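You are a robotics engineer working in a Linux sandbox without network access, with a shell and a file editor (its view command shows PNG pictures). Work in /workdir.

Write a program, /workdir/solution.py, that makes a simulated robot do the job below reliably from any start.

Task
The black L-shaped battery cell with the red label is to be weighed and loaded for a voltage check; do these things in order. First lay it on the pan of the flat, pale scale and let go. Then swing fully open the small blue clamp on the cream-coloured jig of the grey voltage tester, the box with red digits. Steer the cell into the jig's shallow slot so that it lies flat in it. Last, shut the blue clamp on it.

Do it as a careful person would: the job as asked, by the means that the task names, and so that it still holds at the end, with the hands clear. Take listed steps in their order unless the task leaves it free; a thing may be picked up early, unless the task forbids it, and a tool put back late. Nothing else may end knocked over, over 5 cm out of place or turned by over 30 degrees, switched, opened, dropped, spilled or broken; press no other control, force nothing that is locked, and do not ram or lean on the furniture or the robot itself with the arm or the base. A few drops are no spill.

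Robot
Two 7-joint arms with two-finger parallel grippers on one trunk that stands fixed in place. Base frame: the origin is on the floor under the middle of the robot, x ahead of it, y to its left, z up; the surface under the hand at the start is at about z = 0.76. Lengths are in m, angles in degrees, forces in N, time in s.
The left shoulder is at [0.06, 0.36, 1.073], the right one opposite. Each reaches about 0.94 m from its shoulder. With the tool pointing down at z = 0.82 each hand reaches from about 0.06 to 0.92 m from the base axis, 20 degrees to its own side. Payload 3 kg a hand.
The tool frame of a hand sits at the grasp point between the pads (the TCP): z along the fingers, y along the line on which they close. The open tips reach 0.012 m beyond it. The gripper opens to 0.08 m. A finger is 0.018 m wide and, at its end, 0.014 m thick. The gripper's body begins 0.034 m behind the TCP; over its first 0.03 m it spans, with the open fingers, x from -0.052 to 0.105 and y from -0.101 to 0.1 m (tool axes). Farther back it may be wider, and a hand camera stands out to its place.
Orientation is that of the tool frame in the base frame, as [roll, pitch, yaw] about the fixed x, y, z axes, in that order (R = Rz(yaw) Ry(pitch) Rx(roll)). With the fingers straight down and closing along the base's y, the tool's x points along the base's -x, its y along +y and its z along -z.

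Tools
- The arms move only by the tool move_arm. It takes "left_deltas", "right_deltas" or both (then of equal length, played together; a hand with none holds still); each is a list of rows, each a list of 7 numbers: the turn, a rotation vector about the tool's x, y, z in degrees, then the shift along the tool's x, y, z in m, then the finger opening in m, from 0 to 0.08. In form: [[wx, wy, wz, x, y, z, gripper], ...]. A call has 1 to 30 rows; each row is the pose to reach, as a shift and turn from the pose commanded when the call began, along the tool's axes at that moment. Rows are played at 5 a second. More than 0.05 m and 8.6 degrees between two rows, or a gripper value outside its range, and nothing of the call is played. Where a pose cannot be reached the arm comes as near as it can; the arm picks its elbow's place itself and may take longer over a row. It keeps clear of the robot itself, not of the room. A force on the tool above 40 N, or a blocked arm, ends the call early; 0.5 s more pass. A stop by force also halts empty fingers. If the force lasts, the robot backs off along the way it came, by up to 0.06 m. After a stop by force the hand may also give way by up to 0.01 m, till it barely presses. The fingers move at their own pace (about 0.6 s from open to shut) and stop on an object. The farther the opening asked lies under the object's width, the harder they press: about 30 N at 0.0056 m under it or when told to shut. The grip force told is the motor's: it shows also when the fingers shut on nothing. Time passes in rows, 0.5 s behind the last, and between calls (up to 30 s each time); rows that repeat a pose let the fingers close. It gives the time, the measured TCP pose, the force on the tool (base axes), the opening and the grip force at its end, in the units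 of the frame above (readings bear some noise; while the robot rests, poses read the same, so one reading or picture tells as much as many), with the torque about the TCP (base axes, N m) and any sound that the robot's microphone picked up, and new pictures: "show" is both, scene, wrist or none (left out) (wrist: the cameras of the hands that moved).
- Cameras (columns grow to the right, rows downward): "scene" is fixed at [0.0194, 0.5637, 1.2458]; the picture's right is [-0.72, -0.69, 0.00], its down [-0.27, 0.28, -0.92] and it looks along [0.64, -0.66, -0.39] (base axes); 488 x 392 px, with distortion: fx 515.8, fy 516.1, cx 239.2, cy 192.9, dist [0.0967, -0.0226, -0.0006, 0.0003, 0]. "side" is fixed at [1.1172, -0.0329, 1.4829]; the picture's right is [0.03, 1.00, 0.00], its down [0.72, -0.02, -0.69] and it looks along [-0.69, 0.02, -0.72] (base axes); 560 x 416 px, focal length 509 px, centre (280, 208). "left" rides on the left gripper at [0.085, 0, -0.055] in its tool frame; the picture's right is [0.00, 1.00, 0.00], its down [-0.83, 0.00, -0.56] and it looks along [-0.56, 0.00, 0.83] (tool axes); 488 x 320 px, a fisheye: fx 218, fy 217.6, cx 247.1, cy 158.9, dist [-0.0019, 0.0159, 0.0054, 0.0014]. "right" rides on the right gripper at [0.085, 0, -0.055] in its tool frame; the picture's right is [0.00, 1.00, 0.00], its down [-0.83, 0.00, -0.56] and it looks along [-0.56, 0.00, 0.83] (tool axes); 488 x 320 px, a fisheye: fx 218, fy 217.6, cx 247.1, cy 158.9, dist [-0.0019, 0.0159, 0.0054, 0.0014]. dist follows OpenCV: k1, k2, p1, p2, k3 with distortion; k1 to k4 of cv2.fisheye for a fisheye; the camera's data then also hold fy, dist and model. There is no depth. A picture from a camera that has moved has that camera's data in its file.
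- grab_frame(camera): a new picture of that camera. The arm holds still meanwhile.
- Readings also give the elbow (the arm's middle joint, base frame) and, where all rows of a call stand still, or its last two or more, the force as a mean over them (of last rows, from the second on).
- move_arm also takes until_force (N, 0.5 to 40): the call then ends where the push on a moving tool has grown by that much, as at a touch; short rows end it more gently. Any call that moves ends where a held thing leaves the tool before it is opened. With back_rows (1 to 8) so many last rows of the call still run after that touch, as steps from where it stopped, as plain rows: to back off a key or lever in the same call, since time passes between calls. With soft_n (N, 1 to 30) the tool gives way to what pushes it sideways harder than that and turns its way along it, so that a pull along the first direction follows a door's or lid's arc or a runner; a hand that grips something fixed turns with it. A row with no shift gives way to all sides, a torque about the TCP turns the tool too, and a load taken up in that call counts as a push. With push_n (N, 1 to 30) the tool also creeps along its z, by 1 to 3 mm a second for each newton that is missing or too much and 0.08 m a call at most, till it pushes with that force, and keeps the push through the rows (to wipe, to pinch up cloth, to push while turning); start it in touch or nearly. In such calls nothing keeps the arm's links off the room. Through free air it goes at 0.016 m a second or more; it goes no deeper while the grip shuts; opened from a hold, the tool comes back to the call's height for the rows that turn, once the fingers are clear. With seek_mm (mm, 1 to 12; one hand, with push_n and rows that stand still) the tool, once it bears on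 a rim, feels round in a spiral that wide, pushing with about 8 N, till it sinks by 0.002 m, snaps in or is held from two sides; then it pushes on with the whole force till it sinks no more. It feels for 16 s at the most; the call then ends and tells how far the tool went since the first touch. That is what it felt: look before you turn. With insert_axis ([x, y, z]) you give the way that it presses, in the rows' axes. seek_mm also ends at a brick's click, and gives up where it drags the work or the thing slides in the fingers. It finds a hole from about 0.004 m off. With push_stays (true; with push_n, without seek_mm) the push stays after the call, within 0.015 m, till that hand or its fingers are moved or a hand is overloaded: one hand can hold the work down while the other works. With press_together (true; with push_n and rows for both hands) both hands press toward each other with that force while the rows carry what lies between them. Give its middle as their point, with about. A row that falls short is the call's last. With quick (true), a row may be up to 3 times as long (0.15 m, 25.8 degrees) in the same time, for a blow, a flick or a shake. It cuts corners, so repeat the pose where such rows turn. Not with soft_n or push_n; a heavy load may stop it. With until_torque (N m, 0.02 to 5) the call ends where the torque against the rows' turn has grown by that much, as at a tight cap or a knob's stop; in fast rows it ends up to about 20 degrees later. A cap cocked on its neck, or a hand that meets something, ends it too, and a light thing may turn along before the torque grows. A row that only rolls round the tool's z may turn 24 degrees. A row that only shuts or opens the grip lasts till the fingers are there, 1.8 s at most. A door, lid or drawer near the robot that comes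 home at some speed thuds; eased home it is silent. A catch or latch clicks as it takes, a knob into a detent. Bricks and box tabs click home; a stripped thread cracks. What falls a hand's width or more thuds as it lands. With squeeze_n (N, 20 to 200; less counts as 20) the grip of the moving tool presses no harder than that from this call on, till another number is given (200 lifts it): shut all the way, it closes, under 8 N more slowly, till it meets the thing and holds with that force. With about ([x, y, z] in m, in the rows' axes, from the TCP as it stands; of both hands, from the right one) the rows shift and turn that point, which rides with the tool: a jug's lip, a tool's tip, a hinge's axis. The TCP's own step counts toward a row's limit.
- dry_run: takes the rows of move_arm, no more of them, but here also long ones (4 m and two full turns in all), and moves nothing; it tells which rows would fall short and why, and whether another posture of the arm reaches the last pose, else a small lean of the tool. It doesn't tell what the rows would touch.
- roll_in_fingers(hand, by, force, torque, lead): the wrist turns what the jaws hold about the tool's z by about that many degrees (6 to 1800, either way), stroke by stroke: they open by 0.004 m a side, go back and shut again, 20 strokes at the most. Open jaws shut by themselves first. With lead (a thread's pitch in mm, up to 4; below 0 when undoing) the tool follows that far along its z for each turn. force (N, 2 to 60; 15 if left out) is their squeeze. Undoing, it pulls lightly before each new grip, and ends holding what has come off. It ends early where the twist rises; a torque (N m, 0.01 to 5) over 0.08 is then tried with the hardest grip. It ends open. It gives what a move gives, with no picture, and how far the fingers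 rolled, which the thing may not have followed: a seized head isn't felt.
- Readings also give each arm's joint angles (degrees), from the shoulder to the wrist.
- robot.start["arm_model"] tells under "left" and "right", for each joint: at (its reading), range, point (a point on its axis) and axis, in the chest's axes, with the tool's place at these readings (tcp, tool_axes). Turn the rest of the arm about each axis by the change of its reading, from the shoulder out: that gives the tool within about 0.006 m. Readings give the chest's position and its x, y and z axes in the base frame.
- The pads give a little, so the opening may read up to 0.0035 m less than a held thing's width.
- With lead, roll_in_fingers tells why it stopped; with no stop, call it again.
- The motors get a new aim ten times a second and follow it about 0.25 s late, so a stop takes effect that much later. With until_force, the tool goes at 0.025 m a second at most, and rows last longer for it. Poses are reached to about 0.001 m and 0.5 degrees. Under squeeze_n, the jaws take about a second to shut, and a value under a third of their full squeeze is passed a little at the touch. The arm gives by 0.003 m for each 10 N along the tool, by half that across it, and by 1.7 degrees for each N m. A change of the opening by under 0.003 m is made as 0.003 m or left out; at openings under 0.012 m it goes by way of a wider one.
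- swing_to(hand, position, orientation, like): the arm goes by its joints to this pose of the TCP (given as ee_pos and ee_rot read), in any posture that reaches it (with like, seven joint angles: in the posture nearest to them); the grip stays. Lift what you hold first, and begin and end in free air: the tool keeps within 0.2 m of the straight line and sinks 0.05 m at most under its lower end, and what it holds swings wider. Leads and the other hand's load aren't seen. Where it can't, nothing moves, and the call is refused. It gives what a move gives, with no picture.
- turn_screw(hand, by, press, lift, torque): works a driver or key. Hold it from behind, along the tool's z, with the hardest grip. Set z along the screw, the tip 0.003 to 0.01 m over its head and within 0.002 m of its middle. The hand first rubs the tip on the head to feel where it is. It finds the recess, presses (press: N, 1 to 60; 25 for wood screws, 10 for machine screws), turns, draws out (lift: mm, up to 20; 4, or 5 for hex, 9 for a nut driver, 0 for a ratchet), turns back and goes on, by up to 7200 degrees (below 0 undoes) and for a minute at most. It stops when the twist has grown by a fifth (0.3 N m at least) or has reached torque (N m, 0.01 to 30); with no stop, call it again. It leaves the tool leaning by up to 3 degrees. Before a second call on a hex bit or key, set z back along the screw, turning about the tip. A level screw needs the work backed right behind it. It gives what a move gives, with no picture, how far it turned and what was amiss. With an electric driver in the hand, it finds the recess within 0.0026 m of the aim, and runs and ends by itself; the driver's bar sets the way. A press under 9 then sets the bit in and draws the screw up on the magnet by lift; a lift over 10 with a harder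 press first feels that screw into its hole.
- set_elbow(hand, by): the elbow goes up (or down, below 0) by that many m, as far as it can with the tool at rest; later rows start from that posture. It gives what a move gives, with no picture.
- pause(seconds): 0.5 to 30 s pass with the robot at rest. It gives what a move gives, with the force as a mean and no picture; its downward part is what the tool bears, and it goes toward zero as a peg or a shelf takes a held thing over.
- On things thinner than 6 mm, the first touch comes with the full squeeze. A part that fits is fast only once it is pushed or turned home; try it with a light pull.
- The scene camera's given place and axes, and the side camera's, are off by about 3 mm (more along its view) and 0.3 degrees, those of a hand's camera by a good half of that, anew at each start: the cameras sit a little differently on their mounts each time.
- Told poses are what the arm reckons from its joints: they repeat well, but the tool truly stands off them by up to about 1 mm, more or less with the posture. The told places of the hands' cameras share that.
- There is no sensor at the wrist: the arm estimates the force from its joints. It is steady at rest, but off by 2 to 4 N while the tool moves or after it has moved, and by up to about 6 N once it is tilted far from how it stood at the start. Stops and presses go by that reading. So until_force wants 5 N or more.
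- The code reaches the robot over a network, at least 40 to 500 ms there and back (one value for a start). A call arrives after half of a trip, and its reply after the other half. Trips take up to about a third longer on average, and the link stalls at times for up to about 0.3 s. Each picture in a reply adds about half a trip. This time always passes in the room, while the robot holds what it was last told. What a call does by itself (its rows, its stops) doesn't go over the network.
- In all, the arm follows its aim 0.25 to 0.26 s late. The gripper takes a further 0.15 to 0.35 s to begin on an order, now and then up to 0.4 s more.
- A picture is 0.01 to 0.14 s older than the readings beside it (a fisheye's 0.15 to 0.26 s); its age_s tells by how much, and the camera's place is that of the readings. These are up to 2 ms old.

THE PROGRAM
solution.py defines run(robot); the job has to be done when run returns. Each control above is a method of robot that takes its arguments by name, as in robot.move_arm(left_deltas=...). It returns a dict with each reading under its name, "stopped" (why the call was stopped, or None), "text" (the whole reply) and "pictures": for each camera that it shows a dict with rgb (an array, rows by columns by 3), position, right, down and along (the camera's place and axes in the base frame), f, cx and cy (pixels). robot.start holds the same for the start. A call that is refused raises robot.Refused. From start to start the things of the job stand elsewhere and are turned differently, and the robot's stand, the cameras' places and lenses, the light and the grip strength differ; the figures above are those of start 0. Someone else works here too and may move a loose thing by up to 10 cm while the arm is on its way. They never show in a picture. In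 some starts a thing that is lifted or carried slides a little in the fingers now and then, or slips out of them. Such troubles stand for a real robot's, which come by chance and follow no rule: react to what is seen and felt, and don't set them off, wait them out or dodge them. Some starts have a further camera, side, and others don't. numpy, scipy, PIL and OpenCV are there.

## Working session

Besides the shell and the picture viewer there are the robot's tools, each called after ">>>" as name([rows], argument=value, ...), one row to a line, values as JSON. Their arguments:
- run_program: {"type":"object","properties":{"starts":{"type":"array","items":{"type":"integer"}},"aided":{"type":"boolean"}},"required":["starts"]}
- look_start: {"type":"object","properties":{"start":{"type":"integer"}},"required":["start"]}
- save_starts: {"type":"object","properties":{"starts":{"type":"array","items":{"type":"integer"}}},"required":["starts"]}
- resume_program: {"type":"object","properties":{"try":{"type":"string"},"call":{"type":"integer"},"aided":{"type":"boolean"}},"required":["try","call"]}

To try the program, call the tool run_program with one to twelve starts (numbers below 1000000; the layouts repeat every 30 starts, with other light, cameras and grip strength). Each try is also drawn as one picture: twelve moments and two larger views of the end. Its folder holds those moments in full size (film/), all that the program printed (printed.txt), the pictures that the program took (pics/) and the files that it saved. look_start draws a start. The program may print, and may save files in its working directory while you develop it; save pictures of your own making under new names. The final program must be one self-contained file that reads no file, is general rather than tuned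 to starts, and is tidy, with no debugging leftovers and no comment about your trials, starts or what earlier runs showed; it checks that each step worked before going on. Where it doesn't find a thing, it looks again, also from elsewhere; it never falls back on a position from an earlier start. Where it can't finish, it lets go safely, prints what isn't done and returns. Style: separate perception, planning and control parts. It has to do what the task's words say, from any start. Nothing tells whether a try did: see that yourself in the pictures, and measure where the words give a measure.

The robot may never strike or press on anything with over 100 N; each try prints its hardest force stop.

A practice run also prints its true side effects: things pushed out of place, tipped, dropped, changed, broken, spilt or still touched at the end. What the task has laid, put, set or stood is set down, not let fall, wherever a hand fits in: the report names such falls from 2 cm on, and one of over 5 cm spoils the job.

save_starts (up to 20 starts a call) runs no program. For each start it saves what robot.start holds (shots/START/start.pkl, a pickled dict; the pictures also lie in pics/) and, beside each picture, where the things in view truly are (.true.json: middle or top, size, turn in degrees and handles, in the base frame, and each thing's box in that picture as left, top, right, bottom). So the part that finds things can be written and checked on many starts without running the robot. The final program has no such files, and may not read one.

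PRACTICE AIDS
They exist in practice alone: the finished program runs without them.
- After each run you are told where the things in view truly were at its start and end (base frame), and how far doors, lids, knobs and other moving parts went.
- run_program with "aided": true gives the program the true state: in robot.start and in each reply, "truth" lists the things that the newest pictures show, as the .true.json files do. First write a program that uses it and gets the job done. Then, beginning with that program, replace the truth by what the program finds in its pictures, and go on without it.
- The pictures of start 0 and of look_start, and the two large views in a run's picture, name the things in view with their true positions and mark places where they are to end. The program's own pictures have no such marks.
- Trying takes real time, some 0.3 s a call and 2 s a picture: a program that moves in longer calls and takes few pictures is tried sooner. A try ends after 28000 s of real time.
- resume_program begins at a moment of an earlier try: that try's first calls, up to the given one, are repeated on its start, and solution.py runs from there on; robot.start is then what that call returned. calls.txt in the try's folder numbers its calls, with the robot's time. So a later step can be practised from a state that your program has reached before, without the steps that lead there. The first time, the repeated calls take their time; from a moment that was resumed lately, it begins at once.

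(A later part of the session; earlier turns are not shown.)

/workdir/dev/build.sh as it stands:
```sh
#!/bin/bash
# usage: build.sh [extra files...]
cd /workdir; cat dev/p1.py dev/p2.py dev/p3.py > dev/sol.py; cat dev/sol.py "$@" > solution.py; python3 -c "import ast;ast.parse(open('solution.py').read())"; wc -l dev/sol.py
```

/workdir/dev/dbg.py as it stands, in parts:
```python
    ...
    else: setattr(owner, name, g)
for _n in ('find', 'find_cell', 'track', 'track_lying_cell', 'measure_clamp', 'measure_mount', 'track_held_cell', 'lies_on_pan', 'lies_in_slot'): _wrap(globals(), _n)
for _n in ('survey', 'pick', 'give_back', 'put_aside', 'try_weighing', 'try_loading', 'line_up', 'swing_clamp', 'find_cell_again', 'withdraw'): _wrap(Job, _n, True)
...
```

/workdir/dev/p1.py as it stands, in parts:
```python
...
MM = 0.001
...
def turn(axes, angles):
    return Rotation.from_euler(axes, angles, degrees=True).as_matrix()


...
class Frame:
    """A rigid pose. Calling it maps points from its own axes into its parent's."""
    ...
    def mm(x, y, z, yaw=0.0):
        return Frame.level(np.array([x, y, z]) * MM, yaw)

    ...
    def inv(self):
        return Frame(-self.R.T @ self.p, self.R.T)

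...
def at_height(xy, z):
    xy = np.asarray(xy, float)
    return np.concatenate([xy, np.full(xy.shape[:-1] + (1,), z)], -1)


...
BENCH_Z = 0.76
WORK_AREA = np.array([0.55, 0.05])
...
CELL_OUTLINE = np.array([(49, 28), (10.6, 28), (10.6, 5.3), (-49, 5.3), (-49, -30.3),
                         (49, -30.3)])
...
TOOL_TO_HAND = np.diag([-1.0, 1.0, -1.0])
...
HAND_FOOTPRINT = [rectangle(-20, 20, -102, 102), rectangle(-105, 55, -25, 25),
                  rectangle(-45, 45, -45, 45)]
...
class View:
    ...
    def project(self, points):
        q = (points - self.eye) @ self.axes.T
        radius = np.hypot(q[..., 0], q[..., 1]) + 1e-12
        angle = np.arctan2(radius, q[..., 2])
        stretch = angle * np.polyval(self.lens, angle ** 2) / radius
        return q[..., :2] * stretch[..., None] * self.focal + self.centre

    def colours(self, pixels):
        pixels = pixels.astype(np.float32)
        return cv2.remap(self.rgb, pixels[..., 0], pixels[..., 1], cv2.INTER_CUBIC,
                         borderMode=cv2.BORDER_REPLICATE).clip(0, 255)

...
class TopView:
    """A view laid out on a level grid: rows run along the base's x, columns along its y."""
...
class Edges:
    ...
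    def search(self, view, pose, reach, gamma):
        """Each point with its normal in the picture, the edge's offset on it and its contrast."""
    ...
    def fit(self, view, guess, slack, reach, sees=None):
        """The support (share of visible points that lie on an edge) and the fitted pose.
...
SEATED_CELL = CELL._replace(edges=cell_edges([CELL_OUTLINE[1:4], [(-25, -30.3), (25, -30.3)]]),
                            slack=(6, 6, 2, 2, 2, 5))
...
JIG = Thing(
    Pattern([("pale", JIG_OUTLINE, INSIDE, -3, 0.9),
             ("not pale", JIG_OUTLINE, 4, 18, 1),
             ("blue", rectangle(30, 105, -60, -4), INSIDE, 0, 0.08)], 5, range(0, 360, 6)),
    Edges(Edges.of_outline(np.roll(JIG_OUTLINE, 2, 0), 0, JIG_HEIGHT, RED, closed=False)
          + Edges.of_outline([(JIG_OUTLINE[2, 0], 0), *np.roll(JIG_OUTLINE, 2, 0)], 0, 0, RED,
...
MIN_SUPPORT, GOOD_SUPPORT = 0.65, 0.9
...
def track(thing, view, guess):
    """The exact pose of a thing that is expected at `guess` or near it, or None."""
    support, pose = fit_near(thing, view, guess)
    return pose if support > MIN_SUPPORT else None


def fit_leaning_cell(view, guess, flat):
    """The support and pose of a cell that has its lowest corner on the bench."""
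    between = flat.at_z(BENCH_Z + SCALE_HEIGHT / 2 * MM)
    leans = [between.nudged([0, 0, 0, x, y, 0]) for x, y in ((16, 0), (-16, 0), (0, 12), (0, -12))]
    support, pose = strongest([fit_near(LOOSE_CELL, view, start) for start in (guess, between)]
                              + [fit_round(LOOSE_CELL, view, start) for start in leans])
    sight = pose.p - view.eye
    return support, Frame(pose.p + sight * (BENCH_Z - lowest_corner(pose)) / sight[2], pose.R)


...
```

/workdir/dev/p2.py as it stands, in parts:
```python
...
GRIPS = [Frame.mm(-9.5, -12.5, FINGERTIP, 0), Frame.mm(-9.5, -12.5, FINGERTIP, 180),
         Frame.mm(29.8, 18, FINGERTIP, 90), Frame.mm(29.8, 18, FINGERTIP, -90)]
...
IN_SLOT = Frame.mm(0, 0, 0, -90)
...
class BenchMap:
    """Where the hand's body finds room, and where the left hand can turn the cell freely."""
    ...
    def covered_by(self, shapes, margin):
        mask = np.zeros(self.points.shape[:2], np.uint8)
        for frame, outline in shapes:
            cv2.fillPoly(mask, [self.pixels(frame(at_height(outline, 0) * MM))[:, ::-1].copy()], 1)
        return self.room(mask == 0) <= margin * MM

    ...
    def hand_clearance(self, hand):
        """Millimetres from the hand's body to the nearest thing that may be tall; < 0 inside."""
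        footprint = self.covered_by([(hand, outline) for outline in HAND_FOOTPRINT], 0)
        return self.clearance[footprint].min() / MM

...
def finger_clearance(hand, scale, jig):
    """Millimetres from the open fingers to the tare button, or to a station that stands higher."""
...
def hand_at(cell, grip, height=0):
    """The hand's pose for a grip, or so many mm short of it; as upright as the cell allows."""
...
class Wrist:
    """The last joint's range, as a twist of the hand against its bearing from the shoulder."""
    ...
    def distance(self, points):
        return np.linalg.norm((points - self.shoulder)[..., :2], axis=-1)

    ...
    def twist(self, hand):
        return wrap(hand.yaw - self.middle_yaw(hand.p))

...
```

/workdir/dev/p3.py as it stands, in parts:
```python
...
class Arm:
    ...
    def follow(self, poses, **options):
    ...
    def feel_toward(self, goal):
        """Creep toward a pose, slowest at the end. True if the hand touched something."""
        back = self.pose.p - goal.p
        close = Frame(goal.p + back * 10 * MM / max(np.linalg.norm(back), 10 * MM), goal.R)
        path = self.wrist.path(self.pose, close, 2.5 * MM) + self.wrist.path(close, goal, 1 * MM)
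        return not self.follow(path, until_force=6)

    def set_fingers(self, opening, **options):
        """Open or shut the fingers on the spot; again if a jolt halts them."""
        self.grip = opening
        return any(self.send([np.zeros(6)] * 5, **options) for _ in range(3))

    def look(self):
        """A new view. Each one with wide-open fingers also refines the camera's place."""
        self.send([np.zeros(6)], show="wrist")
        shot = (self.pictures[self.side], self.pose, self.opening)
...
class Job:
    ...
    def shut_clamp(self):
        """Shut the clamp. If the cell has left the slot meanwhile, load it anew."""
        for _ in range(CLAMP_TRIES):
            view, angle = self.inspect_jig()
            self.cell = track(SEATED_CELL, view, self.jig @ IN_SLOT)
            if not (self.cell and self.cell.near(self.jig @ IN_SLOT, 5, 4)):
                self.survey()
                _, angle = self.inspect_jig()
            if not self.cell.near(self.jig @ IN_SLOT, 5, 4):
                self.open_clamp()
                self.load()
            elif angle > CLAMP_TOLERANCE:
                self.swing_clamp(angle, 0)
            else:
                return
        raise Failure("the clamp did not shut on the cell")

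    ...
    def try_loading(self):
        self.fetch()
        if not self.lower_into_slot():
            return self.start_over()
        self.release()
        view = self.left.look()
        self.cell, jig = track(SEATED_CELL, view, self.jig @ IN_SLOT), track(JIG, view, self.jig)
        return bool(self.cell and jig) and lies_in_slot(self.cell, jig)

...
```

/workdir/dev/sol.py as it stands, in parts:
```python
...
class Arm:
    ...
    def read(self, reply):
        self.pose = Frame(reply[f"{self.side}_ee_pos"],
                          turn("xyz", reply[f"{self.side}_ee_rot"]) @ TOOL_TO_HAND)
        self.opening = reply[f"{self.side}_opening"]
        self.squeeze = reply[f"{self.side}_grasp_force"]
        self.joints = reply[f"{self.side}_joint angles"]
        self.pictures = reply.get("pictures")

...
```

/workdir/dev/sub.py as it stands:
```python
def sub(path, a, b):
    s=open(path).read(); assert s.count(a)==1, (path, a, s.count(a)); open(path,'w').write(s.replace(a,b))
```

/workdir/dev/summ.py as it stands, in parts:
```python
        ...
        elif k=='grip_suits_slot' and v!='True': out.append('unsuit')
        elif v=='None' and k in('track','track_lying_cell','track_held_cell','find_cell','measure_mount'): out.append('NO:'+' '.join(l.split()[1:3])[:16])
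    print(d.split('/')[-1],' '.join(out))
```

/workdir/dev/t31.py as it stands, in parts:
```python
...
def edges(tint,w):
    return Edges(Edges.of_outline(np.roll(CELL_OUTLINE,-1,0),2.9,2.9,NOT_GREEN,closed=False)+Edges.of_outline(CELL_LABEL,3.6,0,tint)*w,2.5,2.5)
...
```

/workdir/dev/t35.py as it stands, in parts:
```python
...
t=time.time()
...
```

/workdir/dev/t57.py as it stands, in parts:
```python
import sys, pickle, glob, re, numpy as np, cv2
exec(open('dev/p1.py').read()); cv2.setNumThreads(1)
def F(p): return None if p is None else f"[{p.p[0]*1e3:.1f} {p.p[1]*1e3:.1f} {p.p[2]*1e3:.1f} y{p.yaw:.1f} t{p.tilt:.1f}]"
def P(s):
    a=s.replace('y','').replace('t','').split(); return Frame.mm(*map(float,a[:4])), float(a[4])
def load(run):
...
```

View /workdir/dev/rect.png

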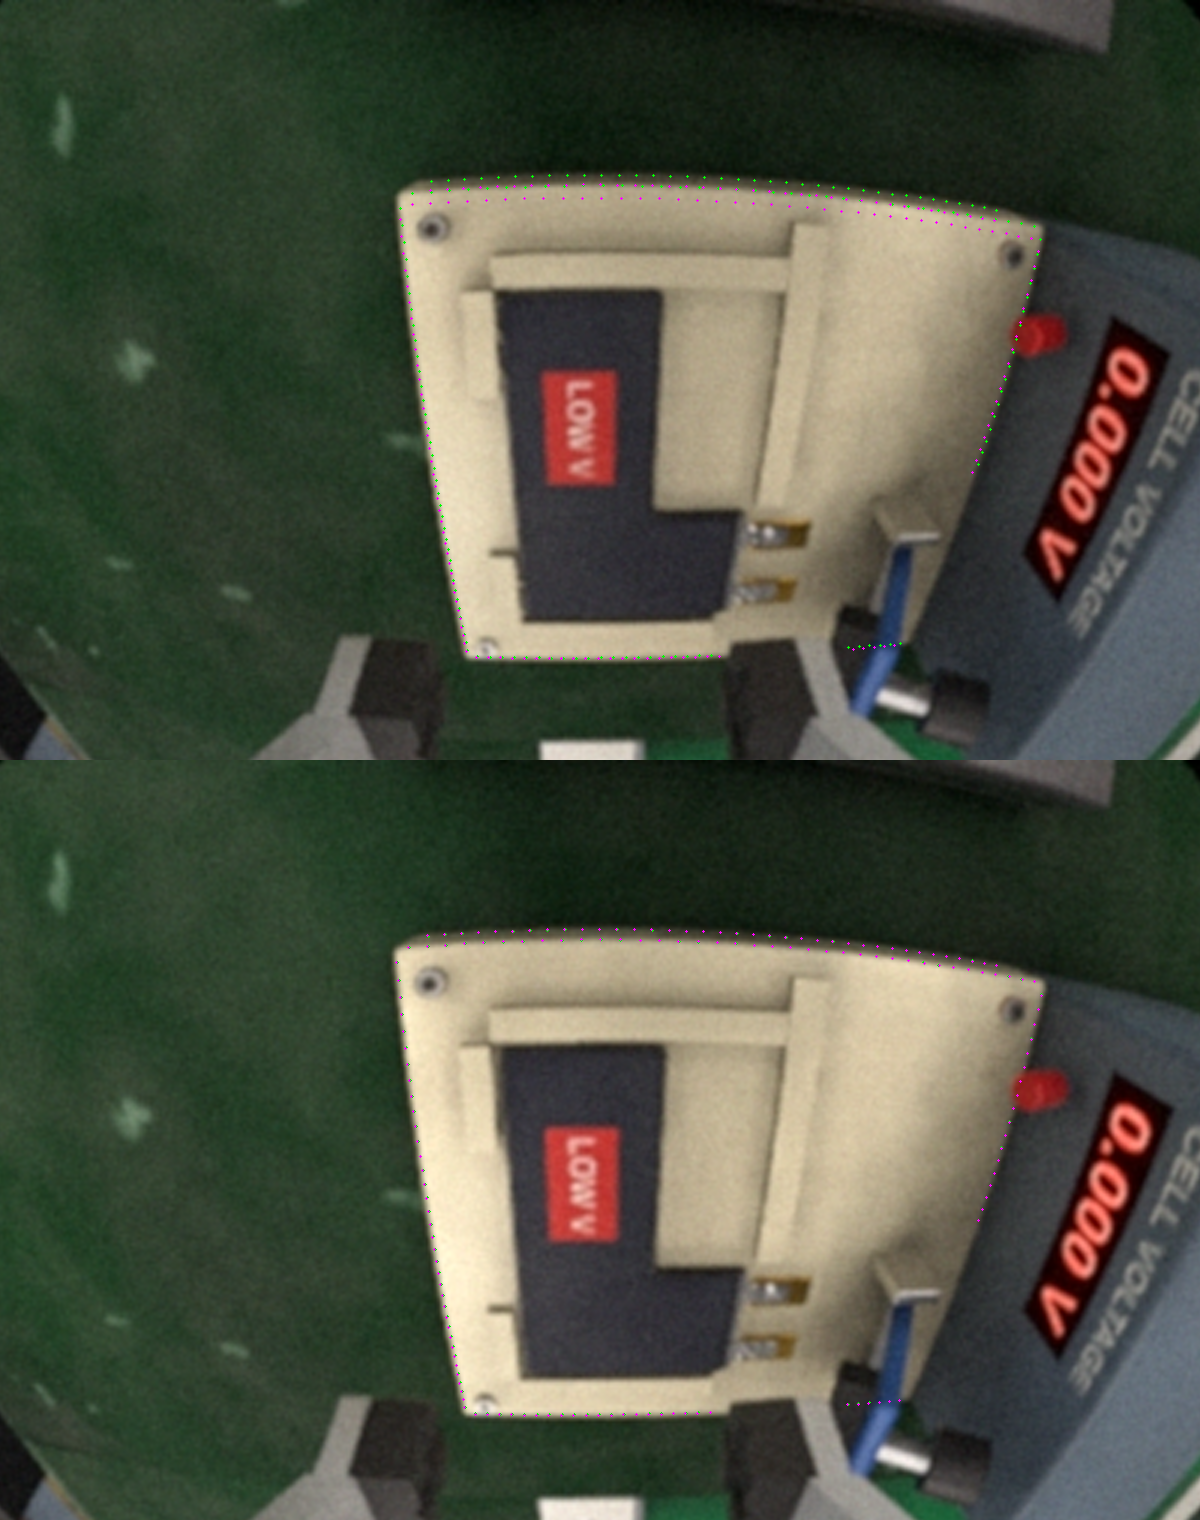

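```bash
cd /workdir && cat > dev/t58.py <<'EOF'
import sys; sys.argv=sys.argv[:1]
src=open('dev/t57.py').read().split("if __name__")[0]; exec(src); exec(open('dev/p2.py').read())
def err(cell,jig):
    corners = at_height(CELL_OUTLINE, 0) * MM
    e = abs((jig.inv() @ cell)(corners) - IN_SLOT(corners)) / MM
    return f"{e[:,:2].max():.1f}/{e[:,2].max():.1f}"
for run in sorted(glob.glob('runs/01[5678]_*')+glob.glob('runs/02[123]_*')):
    try: R=load(run)
    except Exception as e: print(run,e); continue
    for k,(v,ls,c) in R.items():
        if any(l.startswith('< lies_in_slot') for l in ls):
            l=[l for l in ls if l.startswith('< track jig')][0]
            g=P(re.search(r'\[(.*?)\] ->',l).group(1))[0]
            cell=track(SEATED_CELL,v,g@IN_SLOT); j1=track(JIG,v,g); s,j2=JIG.edges.fit(v,g,JIG.slack,2)
            print(run[5:],k,'known',err(cell,g),'track',err(cell,j1),'narrow',err(cell,j2),round(s,2),[l for l in ls if l.startswith('< lies_in_slot')][0].split('->')[1][:6],flush=True)
EOF
python3 dev/t58.py
```

```text
015_start19 19 known 1.0/1.3 track 0.7/1.0 narrow 0.7/1.0 0.94  True 
015_start20 22 known 1.8/1.4 track 1.1/1.0 narrow 1.1/1.0 0.94  True 
015_start21 17 known 0.7/1.5 track 0.5/1.1 narrow 0.5/1.1 0.96  True 
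015_start22 17 known 0.9/1.4 track 0.6/0.8 narrow 0.6/0.8 0.8  True 
015_start24 18 known 0.8/1.8 track 0.4/1.0 narrow 0.4/1.0 0.94  True 
015_start25 21 known 0.3/1.5 track 0.3/0.9 narrow 0.3/0.9 0.95  True 
015_start26 24 known 0.1/1.4 track 0.2/1.3 narrow 0.2/1.3 0.95  True 
015_start27 18 known 0.5/1.5 track 0.7/1.2 narrow 0.7/1.2 0.94  True 
016_start28 17 known 0.4/1.3 track 0.4/1.1 narrow 0.4/1.1 0.94  True 
016_start30 23 known 0.4/1.2 track 0.2/1.2 narrow 0.2/1.2 0.85  True 
016_start31 17 known 1.3/1.4 track 0.7/1.1 narrow 0.7/1.1 0.95  True 
016_start32 17 known 0.4/1.3 track 0.4/0.8 narrow 0.4/0.8 0.81  True 
016_start33 62 known 0.5/1.6 track 0.5/1.5 narrow 0.5/1.5 0.96  True 
016_start34 25 known 1.3/1.7 track 0.6/1.0 narrow 0.6/1.0 0.94  True 
016_start35 31 known 0.6/1.5 track 0.5/1.0 narrow 0.5/1.0 0.94  True 
016_start36 17 known 1.2/1.6 track 0.6/0.8 narrow 0.6/0.8 0.95  True 
017_start119 29 known 0.5/1.8 track 0.2/1.3 narrow 0.2/1.3 0.95  True 
017_start48 29 known 1.3/1.8 track 1.0/1.2 narrow 1.0/1.2 0.96  True 
017_start53 20 known 0.5/1.7 track 0.4/1.2 narrow 0.4/1.2 0.95  True 
017_start59 26 known 1.2/1.7 track 1.2/1.1 narrow 1.2/1.1 0.94  True 
017_start63 24 known 1.1/1.7 track 0.8/1.4 narrow 0.8/1.4 0.95  True 
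017_start65 28 known 1.1/1.0 track 0.9/0.7 narrow 0.9/0.7 0.95  True 
017_start89 26 known 1.6/1.6 track 0.8/1.1 narrow 0.8/1.1 0.94  True 
022_start149 22 known 0.9/1.3 track 0.5/1.1 narrow 0.5/1.1 0.94  True 
022_start179 23 known 0.4/1.2 track 0.4/0.7 narrow 0.4/0.7 0.96  True 
022_start37 21 known 1.1/1.7 track 0.8/1.3 narrow 0.8/1.3 0.88  True 
022_start39 18 known 0.5/1.4 track 0.4/1.2 narrow 0.4/1.2 0.93  True 
022_start40 29 known 1.3/2.1 track 0.7/1.5 narrow 0.7/1.5 0.94  True 
022_start41 17 known 0.8/1.8 track 0.9/1.2 narrow 0.9/1.2 0.95  True 
022_start42 18 known 0.5/1.4 track 0.4/0.6 narrow 0.4/0.6 0.91  True 
022_start43 17 known 0.4/1.2 track 0.4/0.9 narrow 0.4/0.9 0.95  True 
022_start44 23 known 0.3/1.8 track 0.4/1.0 narrow 0.4/1.0 0.8  True 
023_start38 17 known 1.5/1.8 track 1.1/1.6 narrow 1.1/1.6 0.95  True 
023_start45 17 known 0.8/1.7 track 0.6/1.8 narrow 0.6/1.8 0.92  True 
023_start46 20 known 0.6/1.7 track 0.2/1.1 narrow 0.2/1.1 0.92  True 
023_start47 23 known 0.7/1.7 track 0.7/1.4 narrow 0.7/1.4 0.96  True 
023_start49 25 known 0.9/1.8 track 0.6/1.2 narrow 0.6/1.2 0.94  True 
023_start50 25 known 0.2/1.8 track 0.3/1.0 narrow 0.3/1.0 0.94  True 
023_start51 33 known 0.6/1.8 track 0.2/1.1 narrow 0.2/1.1 0.85  True 
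023_start52 21 known 0.8/1.5 track 3.4/2.2 narrow 0.6/1.3 0.8  False
023_start52 28 known 0.6/1.2 track 0.5/0.9 narrow 0.5/0.9 0.8  True 
023_start54 19 known 0.8/1.2 track 2.7/2.2 narrow 0.5/0.8 0.76  False
023_start54 27 known 1.2/1.4 track 3.5/2.4 narrow 0.6/0.9 0.76  False
023_start54 36 known 0.7/1.2 track 0.2/0.6 narrow 0.2/0.6 0.78  True 
023_start55 27 known 0.6/1.6 track 0.5/1.1 narrow 0.5/1.1 0.97  True 
023_start56 21 known 1.0/1.6 track 0.6/1.3 narrow 0.6/1.3 0.95  True 
023_start57 17 known 0.9/1.4 track 0.8/1.4 narrow 0.8/1.4 0.94  True 
```

```bash
cd /workdir && grep -n -B12 -A8 "lower.*7\.3" runs/023_start57/log.txt | cut -c1-230; grep -h "until_force" runs/02[123]_*/log.txt runs/01[5678]_*/log.txt | wc -l; grep -n "#.*until_force" runs/023_start57/log.txt | cut -c1-240
```

```text
45-< track_held_cell [9.5 12.2 -12.5 y0.1 t0.1] -> [423.3 -148.0 791.9 y-74.4 t0.2] (1.2s)
46-< pick -> True (3.0s)
47-   #28 t70.8 l n4 g0.0  [430.2 -44.6 804.3] [-179.9   -0.3   89.7] F [-1.6  1.4  0.1] op 0.035 23.9 q [ 33  28  14 126 -14  28 -33]  
48-   #29 t72.3 l n4 g0.0  [454.1  47.5 804. ] [179.7  -0.1  89.7] F [-2.2  0.3 -0.9] op 0.035 23.3 q [ 23  22  13 136 -14  22 -42]  
49-   #30 t73.7 l n4 g0.0  [458.  139.4 803.8] [179.7  -0.1  89.7] F [-1.7  0.4 -0.8] op 0.035 23.7 q [ 14  18  13 145 -13  18 -52]  
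50-   #31 t75.2 l n4 g0.0  [497.1 231.8 803.3] [180.    0.2  90. ] F [-0.1 -2.  -2.1] op 0.035 23.6 q [  2  18  12 145 -11  18 -66]  
51-   #32 t77.2 l n7 g0.0  [705.7 232.8 804.5] [179.7   0.1  89.9] F [-2.4 -0.7 -2.8] op 0.035 24.5 q [  3  41   9 102 -10  38 -73]  
52-   #33 look left v7 [705.7 232.7 803.9 y-90.1 t0.3]
53-< track held [718.1 223.0 791.9 y-90.0 t0.2] -> [718.1 223.0 791.9 y-90.0 t0.2] (0.3s)
54-< track_held_cell [9.4 12.1 -12.3 y0.1 t0.1] -> [718.1 223.0 791.9 y-90.0 t0.2] (1.1s)
55-< track scale [699.8 223.1 778.2 y-0.1 t0.0] -> [699.4 224.7 778.1 y-0.4 t0.1] (0.7s)
56-   #34 t81.6 l n15 g0.0 {'until_force': 6} [705.9 233.  797.4] [179.7   0.1  89.4] F [-2.   1.2 -1.8] op 0.035 24.3 q [  3  41   9 101 -10  38 -73] row 5 (left hand): F changed by as much as w 
57:< lower [717.4 224.6 778.1 y-90.4 t0.0] -> 7.307233273398328 (0.0s)
58-   #35 t83.5 l n5 g0.046  [705.9 232.9 797.4] [179.7   0.1  89.4] F [-2.2  1.1 -1.4] op 0.0459 0.0 q [  3  41   9 101 -10  38 -73]  
59-   #36 t85.0 l n4 g0.046  [706.2 233.3 867.2] [-180.    -0.2   89.4] F [-2.   1.3 -1.6] op 0.0459 0.0 q [  2  34  10 102  -9  45 -74]  
60-   #37 look left v8 [706.2 233.3 867.2 y-90.6 t0.2]
61-< track_lying_cell [717.4 224.6 778.1 y-90.4 t0.0] -> [717.3 223.0 778.3 y-90.6 t0.0] (0.8s)
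62-< track scale [699.4 224.7 778.1 y-0.4 t0.0] -> [699.2 224.1 777.9 y0.1 t0.0] (0.2s)
63-< lies_on_pan [717.3 223.0 778.3 y-90.6 t0.0] [699.2 224.1 777.9 y0.1 t0.0] -> True (0.0s)
64-< try_weighing -> True (5.9s)
65-   #38 t88.6 l n5 g0.046  [ 706.5  233.4 1000.1] [-180.    -0.2   89.4] F [-2.   2.2  1.3] op 0.0459 0.0 q [  0  23  12  98  -6  60 -76]  
399
39:   #23 t62.5 l n19 g0.046 {'until_force': 6} [ 409.5 -142.1  772.6] [-180.     0.1  105.4] F [-1.5  1.3  2.1] op 0.0459 0.1 q [ 45  39  10 112 -12  30 -11] row 17 (left hand): F changed by as much as  
56:   #34 t81.6 l n15 g0.0 {'until_force': 6} [705.9 233.  797.4] [179.7   0.1  89.4] F [-2.   1.2 -1.8] op 0.035 24.3 q [  3  41   9 101 -10  38 -73] row 5 (left hand): F changed by as much as w 
77:   #46 t105.2 r n17 g0.04 {'until_force': 6} [ 686.7 -161.9  819.5] [179.9   0.1 179.8] F [-1.2  0.1  0.5] op 0.0401 0.2 q [ 18  38   0 102   0  40  18]  
105:   #65 t141.1 l n18 g0.046 {'until_force': 6} [706.1 232.6 790.3] [180.    0.   89.5] F [-2.3  2.1  1.2] op 0.0459 0.1 q [  2  42  10 101 -11  38 -73] row 16 (left hand): F changed by as much as  
133:   #80 t166.9 l n13 g0.0 {'until_force': 6} [ 637.9 -121.1  790.5] [180.    0.2  90. ] F [-2.1  2.9  0.4] op 0.035 24.1 q [ 30  59  14  70 -15  52 -44] row 12 (left hand): F changed by as much as  
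157:   #94 t196.1 r n15 g0.04 {'until_force': 6} [ 728.  -161.6  836.6] [179.9   0.  179.8] F [-0.3  0.1  0.8] op 0.0398 0.1 q [16 42  0 91  0 46 17]  
```

```bash
cd /workdir && python3 - <<'EOF'
import sys; sys.path.insert(0,'dev')
from sub import sub
sub('dev/p1.py','''def fit_leaning_cell(view, guess, flat):''','''def confirm(thing, view, pose):
    """The exact pose of a thing that was measured a moment ago, or None if it isn't there."""
    support, pose = thing.edges.fit(view, pose, thing.slack, 2)
    return pose if support > MIN_SUPPORT else None


def fit_leaning_cell(view, guess, flat):''')
sub('dev/p3.py','''self.jig @ IN_SLOT), track(JIG, view, self.jig)
        return bool(self.cell and jig)''','''self.jig @ IN_SLOT), confirm(JIG, view, self.jig)
        return bool(self.cell and jig)''')
sub('dev/p3.py','''        """Creep toward a pose, slowest at the end. True if the hand touched something."""
        back = self.pose.p - goal.p
        close = Frame(goal.p + back * 10 * MM / max(np.linalg.norm(back), 10 * MM), goal.R)
        path = self.wrist.path(self.pose, close, 2.5 * MM) + self.wrist.path(close, goal, 1 * MM)
        return not self.follow(path, until_force=6)
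''','''        """Creep toward a pose, slowest at the end. True if the hand touched something.

        The force estimate can jump in free air, so a touch well short of it has to come twice.
        """
        for _ in range(2):
            back = self.pose.p - goal.p
            close = Frame(goal.p + back * 10 * MM / max(np.linalg.norm(back), 10 * MM), goal.R)
            path = self.wrist.path(self.pose, close, 2.5 * MM) + self.wrist.path(close, goal, MM)
            if self.follow(path, until_force=6):
                return False
            if np.linalg.norm(self.pose.p - goal.p) < 8 * MM:
                break
        return True
''')
EOF
grep -v "^   #" runs/023_start49/log.txt | cut -c1-200 | sed -n 1,75p
```

```text
> survey
< measure_mount -> [-0.7  0.9  2. ] (0.2s)
< measure_mount -> [-0.3  0.7  2.1] (0.2s)
< measure_mount -> [-0.7  0.4  2.8] (0.1s)
< measure_mount -> [-0.6  0.4  2.7] (0.2s)
< find scale 18 -> [647.5 173.0 777.8 y-0.3 t0.0] (2.5s)
< find jig 17.6 -> [598.9 -181.7 779.3 y-0.3 t0.0] (3.8s)
< find cell 18 -> [425.2 -115.2 777.8 y-100.3 t0.0] (6.5s)
< find cell 0 -> [425.8 -111.0 759.9 y-101.0 t0.0] (6.7s)
< find_cell [647.5 173.0 777.8 y-0.3 t0.0] [598.9 -181.7 779.3 y-0.3 t0.0] -> [425.8 -111.0 759.9 y-101.0 t0.0] (13.2s)
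< survey -> None (20.6s)
> try_weighing
> pick
< choose_grip [425.8 -111.0 759.9 y-101.0 t0.0] -> 0
< track_lying_cell [425.8 -111.0 759.9 y-101.0 t0.0] -> [426.3 -109.3 759.7 y-101.7 t0.0] (0.8s)
< track_lying_cell [426.3 -109.3 759.7 y-101.7 t0.0] -> [426.4 -109.4 759.9 y-101.8 t0.0] (0.8s)
< track held [426.9 -110.0 791.8 y-101.6 t0.1] -> [426.9 -110.0 791.8 y-101.6 t0.1] (0.3s)
< track_held_cell [9.5 12.5 -12.5 y0.0 t0.2] -> [426.9 -110.0 791.8 y-101.6 t0.1] (1.0s)
< pick -> True (2.7s)
< track held [664.5 172.1 792.4 y-90.6 t0.6] -> [664.5 172.1 792.4 y-90.6 t0.6] (0.2s)
< track_held_cell [9.8 13.2 -12.3 y0.2 t0.3] -> [664.5 172.1 792.4 y-90.6 t0.6] (0.9s)
< track scale [647.5 173.0 777.8 y-0.3 t0.0] -> [650.2 174.4 777.7 y-0.2 t0.0] (0.5s)
< lower [668.2 174.4 777.7 y-90.2 t0.0] -> 0.8905514951358384 (0.0s)
< track_lying_cell [668.2 174.4 777.7 y-90.2 t0.0] -> [666.4 174.3 778.0 y-90.7 t0.0] (0.6s)
< track scale [650.2 174.4 777.7 y-0.2 t0.0] -> [650.2 174.3 777.4 y-0.1 t0.0] (0.1s)
< lies_on_pan [666.4 174.3 778.0 y-90.7 t0.0] [650.2 174.3 777.4 y-0.1 t0.0] -> True (0.0s)
< try_weighing -> True (4.9s)
< measure_mount -> [-0.6  1.   1.8] (0.1s)
< track jig [598.9 -181.7 779.3 y-0.3 t0.0] -> [599.6 -180.6 778.5 y-0.1 t0.2] (0.3s)
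< measure_clamp [599.6 -180.6 778.5 y-0.1 t0.2] -> -1.0 (0.0s)
> swing_clamp
< swing_clamp -1.0 62 -> None (0.0s)
< measure_mount -> [-0.6  0.8  1.8] (0.1s)
< track jig [599.6 -180.6 778.5 y-0.1 t0.0] -> [599.7 -180.5 778.5 y-0.1 t0.2] (0.3s)
< measure_clamp [599.7 -180.5 778.5 y-0.1 t0.2] -> 62.0 (0.0s)
> try_loading
> pick
< choose_grip [666.4 174.3 778.0 y-90.7 t0.0] -> 0
< track_lying_cell [666.4 174.3 778.0 y-90.7 t0.0] -> [666.3 174.4 777.9 y-90.8 t0.0] (0.8s)
< track_lying_cell [666.3 174.4 777.9 y-90.8 t0.0] -> [605.2 180.4 778.2 y-86.4 t0.0] (0.8s)
< pick -> False (1.7s)
> pick
< choose_grip [605.2 180.4 778.2 y-86.4 t0.0] -> R1
< track_lying_cell [605.2 180.4 778.2 y-86.4 t0.0] -> [603.8 181.6 778.2 y-86.3 t0.0] (0.7s)
< track_lying_cell [603.8 181.6 778.2 y-86.3 t0.0] -> [603.7 181.6 778.3 y-86.2 t0.0] (0.6s)
< track held [602.9 183.7 791.4 y-86.0 t1.2] -> [602.9 183.7 791.5 y-86.0 t1.3] (0.7s)
< track_held_cell [-9.7 -12.2 -12.0 y179.9 t0.2] -> [602.9 183.7 791.5 y-86.0 t1.3] (1.5s)
< pick -> True (2.9s)
> put_aside
< track held [463.0 171.5 792.4 y-75.9 t0.2] -> [463.0 171.5 792.3 y-75.9 t0.3] (0.3s)
< track_held_cell [-7.3 -11.9 -12.3 y-179.9 t1.1] -> [463.0 171.5 792.3 y-75.9 t0.3] (1.2s)
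< lower [462.0 174.0 760.0 y-75.7 t0.0] -> 0.3482257260495336 (0.0s)
< put_aside -> True (1.2s)
> pick
< choose_grip [462.0 174.0 760.0 y-75.7 t0.0] -> 0
< track_lying_cell [462.0 174.0 760.0 y-75.7 t0.0] -> [463.2 173.4 759.9 y-75.5 t0.0] (0.6s)
< track_lying_cell [463.2 173.4 759.9 y-75.5 t0.0] -> [463.2 173.3 759.7 y-75.6 t0.0] (0.8s)
< track held [463.6 173.0 791.6 y-75.7 t0.2] -> [463.6 173.0 791.6 y-75.7 t0.2] (0.2s)
< track_held_cell [10.0 12.2 -12.5 y0.1 t0.1] -> [463.6 173.0 791.6 y-75.7 t0.2] (0.9s)
< pick -> True (2.4s)
< track held [599.8 -180.4 792.3 y-90.3 t0.0] -> [599.8 -180.4 792.3 y-90.3 t0.0] (0.2s)
< track_held_cell [10.7 12.8 -12.4 y0.0 t0.3] -> [599.8 -180.4 792.3 y-90.3 t0.0] (1.0s)
> line_up
< track held [599.8 -180.4 792.2 y-90.3 t0.0] -> [599.8 -180.4 792.2 y-90.3 t0.0] (0.2s)
< track_held_cell [10.1 13.2 -11.8 y-0.2 t0.3] -> [599.8 -180.4 792.2 y-90.3 t0.0] (0.9s)
< track jig [599.7 -180.5 778.5 y-0.1 t0.0] -> [600.1 -180.2 777.6 y-0.0 t0.7] (0.4s)
< track held [599.7 -180.7 785.0 y-90.4 t0.1] -> [599.7 -180.6 785.0 y-90.4 t0.1] (0.2s)
< track_held_cell [10.1 13.2 -11.9 y-0.2 t0.3] -> [599.7 -180.6 785.0 y-90.4 t0.1] (1.0s)
< track jig [600.1 -180.2 777.6 y-0.0 t0.0] -> [600.2 -180.3 777.7 y-0.1 t0.5] (0.3s)
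< track held [600.7 -180.9 784.9 y-90.0 t0.3] -> [600.7 -180.9 784.9 y-90.0 t0.3] (0.2s)
< track_held_cell [10.2 13.0 -12.0 y-0.3 t0.2] -> [600.7 -180.9 784.9 y-90.0 t0.3] (0.8s)
< track jig [600.2 -180.3 777.7 y-0.1 t0.0] -> [600.3 -180.4 777.7 y-0.1 t0.4] (0.3s)
< track held [600.3 -180.1 784.2 y-90.0 t0.3] -> [600.3 -180.1 784.2 y-90.0 t0.3] (0.2s)
< track_held_cell [10.4 13.1 -12.1 y-0.4 t0.4] -> [600.3 -180.1 784.2 y-90.0 t0.3] (1.0s)
< track jig [600.3 -180.4 777.7 y-0.1 t0.0] -> [600.4 -180.3 777.4 y-0.0 t0.5] (0.3s)
```

```bash
cd /workdir && ls shots | head -50 | tr '\n' ' '; cat > dev/t59.py <<'EOF'
import sys; sys.argv=sys.argv[:1]
src=open('dev/t57.py').read().split("if __name__")[0]; exec(src); exec(open('dev/p2.py').read())
import pickle
S=pickle.load(open('shots/19/start.pkl','rb'))
W={s:Wrist(S['arm_model'][s],S['chest position'],Frame(S[s+'_ee_pos'],turn('xyz',S[s+'_ee_rot'])@TOOL_TO_HAND)) for s in('left','right')}
R=load('runs/023_start49'); views=[R[i][0] for i in range(4)]
scale=Frame.mm(650.2,174.3,777.7,-0.1); jig=Frame.mm(599.7,-180.5,778.5,-0.1)
b=BenchMap(views,Frame.mm(425.8,-111,760,-101),Frame.mm(647.5,173,777.8,-.3),Frame.mm(598.9,-181.7,779.3,-.3),W['left'])
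cell=Frame.mm(605.2,180.4,778.2,-86.4)
for s in W:
    for i,g in enumerate(GRIPS):
        h=hand_at(cell,g); print(s,i,'dist',round(W[s].distance(h.p),3),'twist',round(W[s].twist(h)),W[s].limit,'hand',round(b.hand_clearance(h)),'fing',round(finger_clearance(h,scale,jig),1))
im=np.clip(b.clearance/MM*2+128,0,255).astype(np.uint8); im=cv2.cvtColor(im,cv2.COLOR_GRAY2BGR); im[b.clearance<0]=(0,0,160)
fp=b.covered_by([(hand_at(cell,GRIPS[0]),o) for o in HAND_FOOTPRINT],0); im[fp]=im[fp]//2+np.array([127,0,0],np.uint8)
top=TopView(views[3],at_height(WORK_AREA,BENCH_Z),0.6,0.004); rgb=views[3].colours(views[3].project(top.points)).astype(np.uint8)[...,::-1]
cv2.imwrite('dev/rect.png',cv2.resize(np.hstack([im,rgb])[::-1,::-1],None,fx=2.5,fy=2.5,interpolation=cv2.INTER_NEAREST))
EOF
python3 dev/t59.py
```

```text
0 1 10 11 12 13 14 15 16 17 18 19 2 20 21 22 23 24 25 26 27 28 29 3 4 5 6 7 8 9 left 0 dist 0.559 twist -26 146.0 hand -8 fing 49.2
left 1 dist 0.559 twist 154 146.0 hand 13 fing 49.2
left 2 dist 0.602 twist 67 146.0 hand -20 fing 44.3
left 3 dist 0.602 twist -113 146.0 hand -20 fing 44.3
right 0 dist 0.765 twist -177 146.0 hand -8 fing 49.2
right 1 dist 0.765 twist 3 146.0 hand 13 fing 49.2
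right 2 dist 0.762 twist -83 146.0 hand -20 fing 44.3
right 3 dist 0.762 twist 97 146.0 hand -20 fing 44.3
```

View /workdir/dev/rect.png

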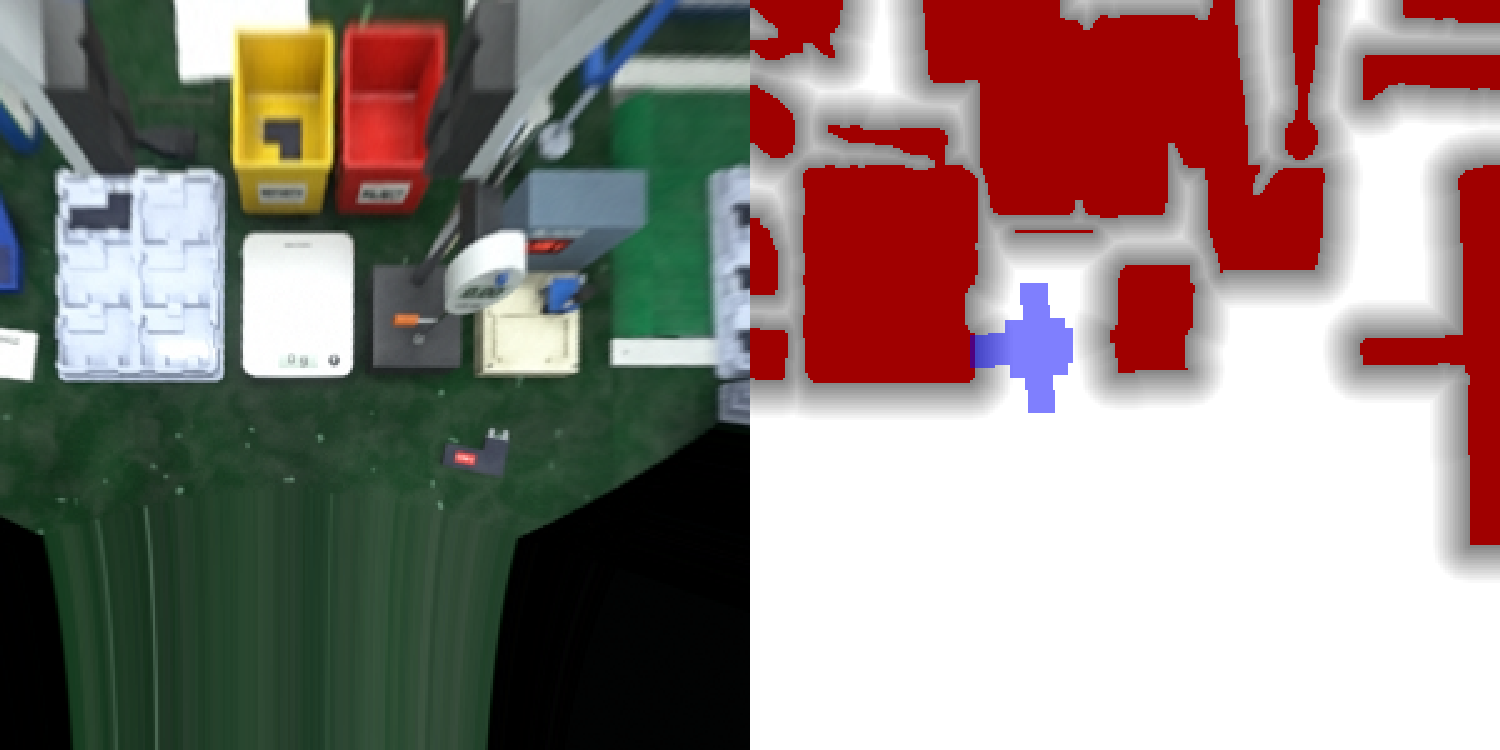

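```bash
cd /workdir && dev/build.sh && awk 'length>100{print FILENAME": "FNR": "length}' solution.py; python3 -m pyflakes solution.py 2>&1 | head; python3 - <<'EOF'
import ast,re
s=open('/workdir/solution.py').read(); t=ast.parse(s)
names=[]
for n in ast.walk(t):
    if isinstance(n,(ast.FunctionDef,ast.ClassDef)): names.append(n.name)
for n in t.body:
    if isinstance(n,ast.Assign):
        for x in ast.walk(n.targets[0]):
            if isinstance(x,ast.Name): names.append(x.id)
for n in sorted(set(names)):
    c=len(re.findall(r'\b'+n+r'\b',s))
    if c<2: print('unused',n)
EOF
```

```text
1190 dev/sol.py
python3.13: No module named pyflakes
unused __call__
unused __matmul__
```

```bash
cd /workdir && python3 - <<'EOF'
import sys; sys.path.insert(0,'dev')
from sub import sub
sub('dev/p3.py','''        self.cell, jig = track(SEATED_CELL, view, self.jig @ IN_SLOT), confirm(JIG, view, self.jig)
''','''        self.cell = track(SEATED_CELL, view, self.jig @ IN_SLOT)
        jig = confirm(JIG, view, self.jig)
''')
sub('dev/dbg.py',"'track', 'track_lying_cell'","'track', 'confirm', 'track_lying_cell'")
sub('dev/summ.py',"k in('track',","k in('confirm','track',")
EOF
dev/build.sh dev/dbg.py
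```

```text
1191 dev/sol.py
```

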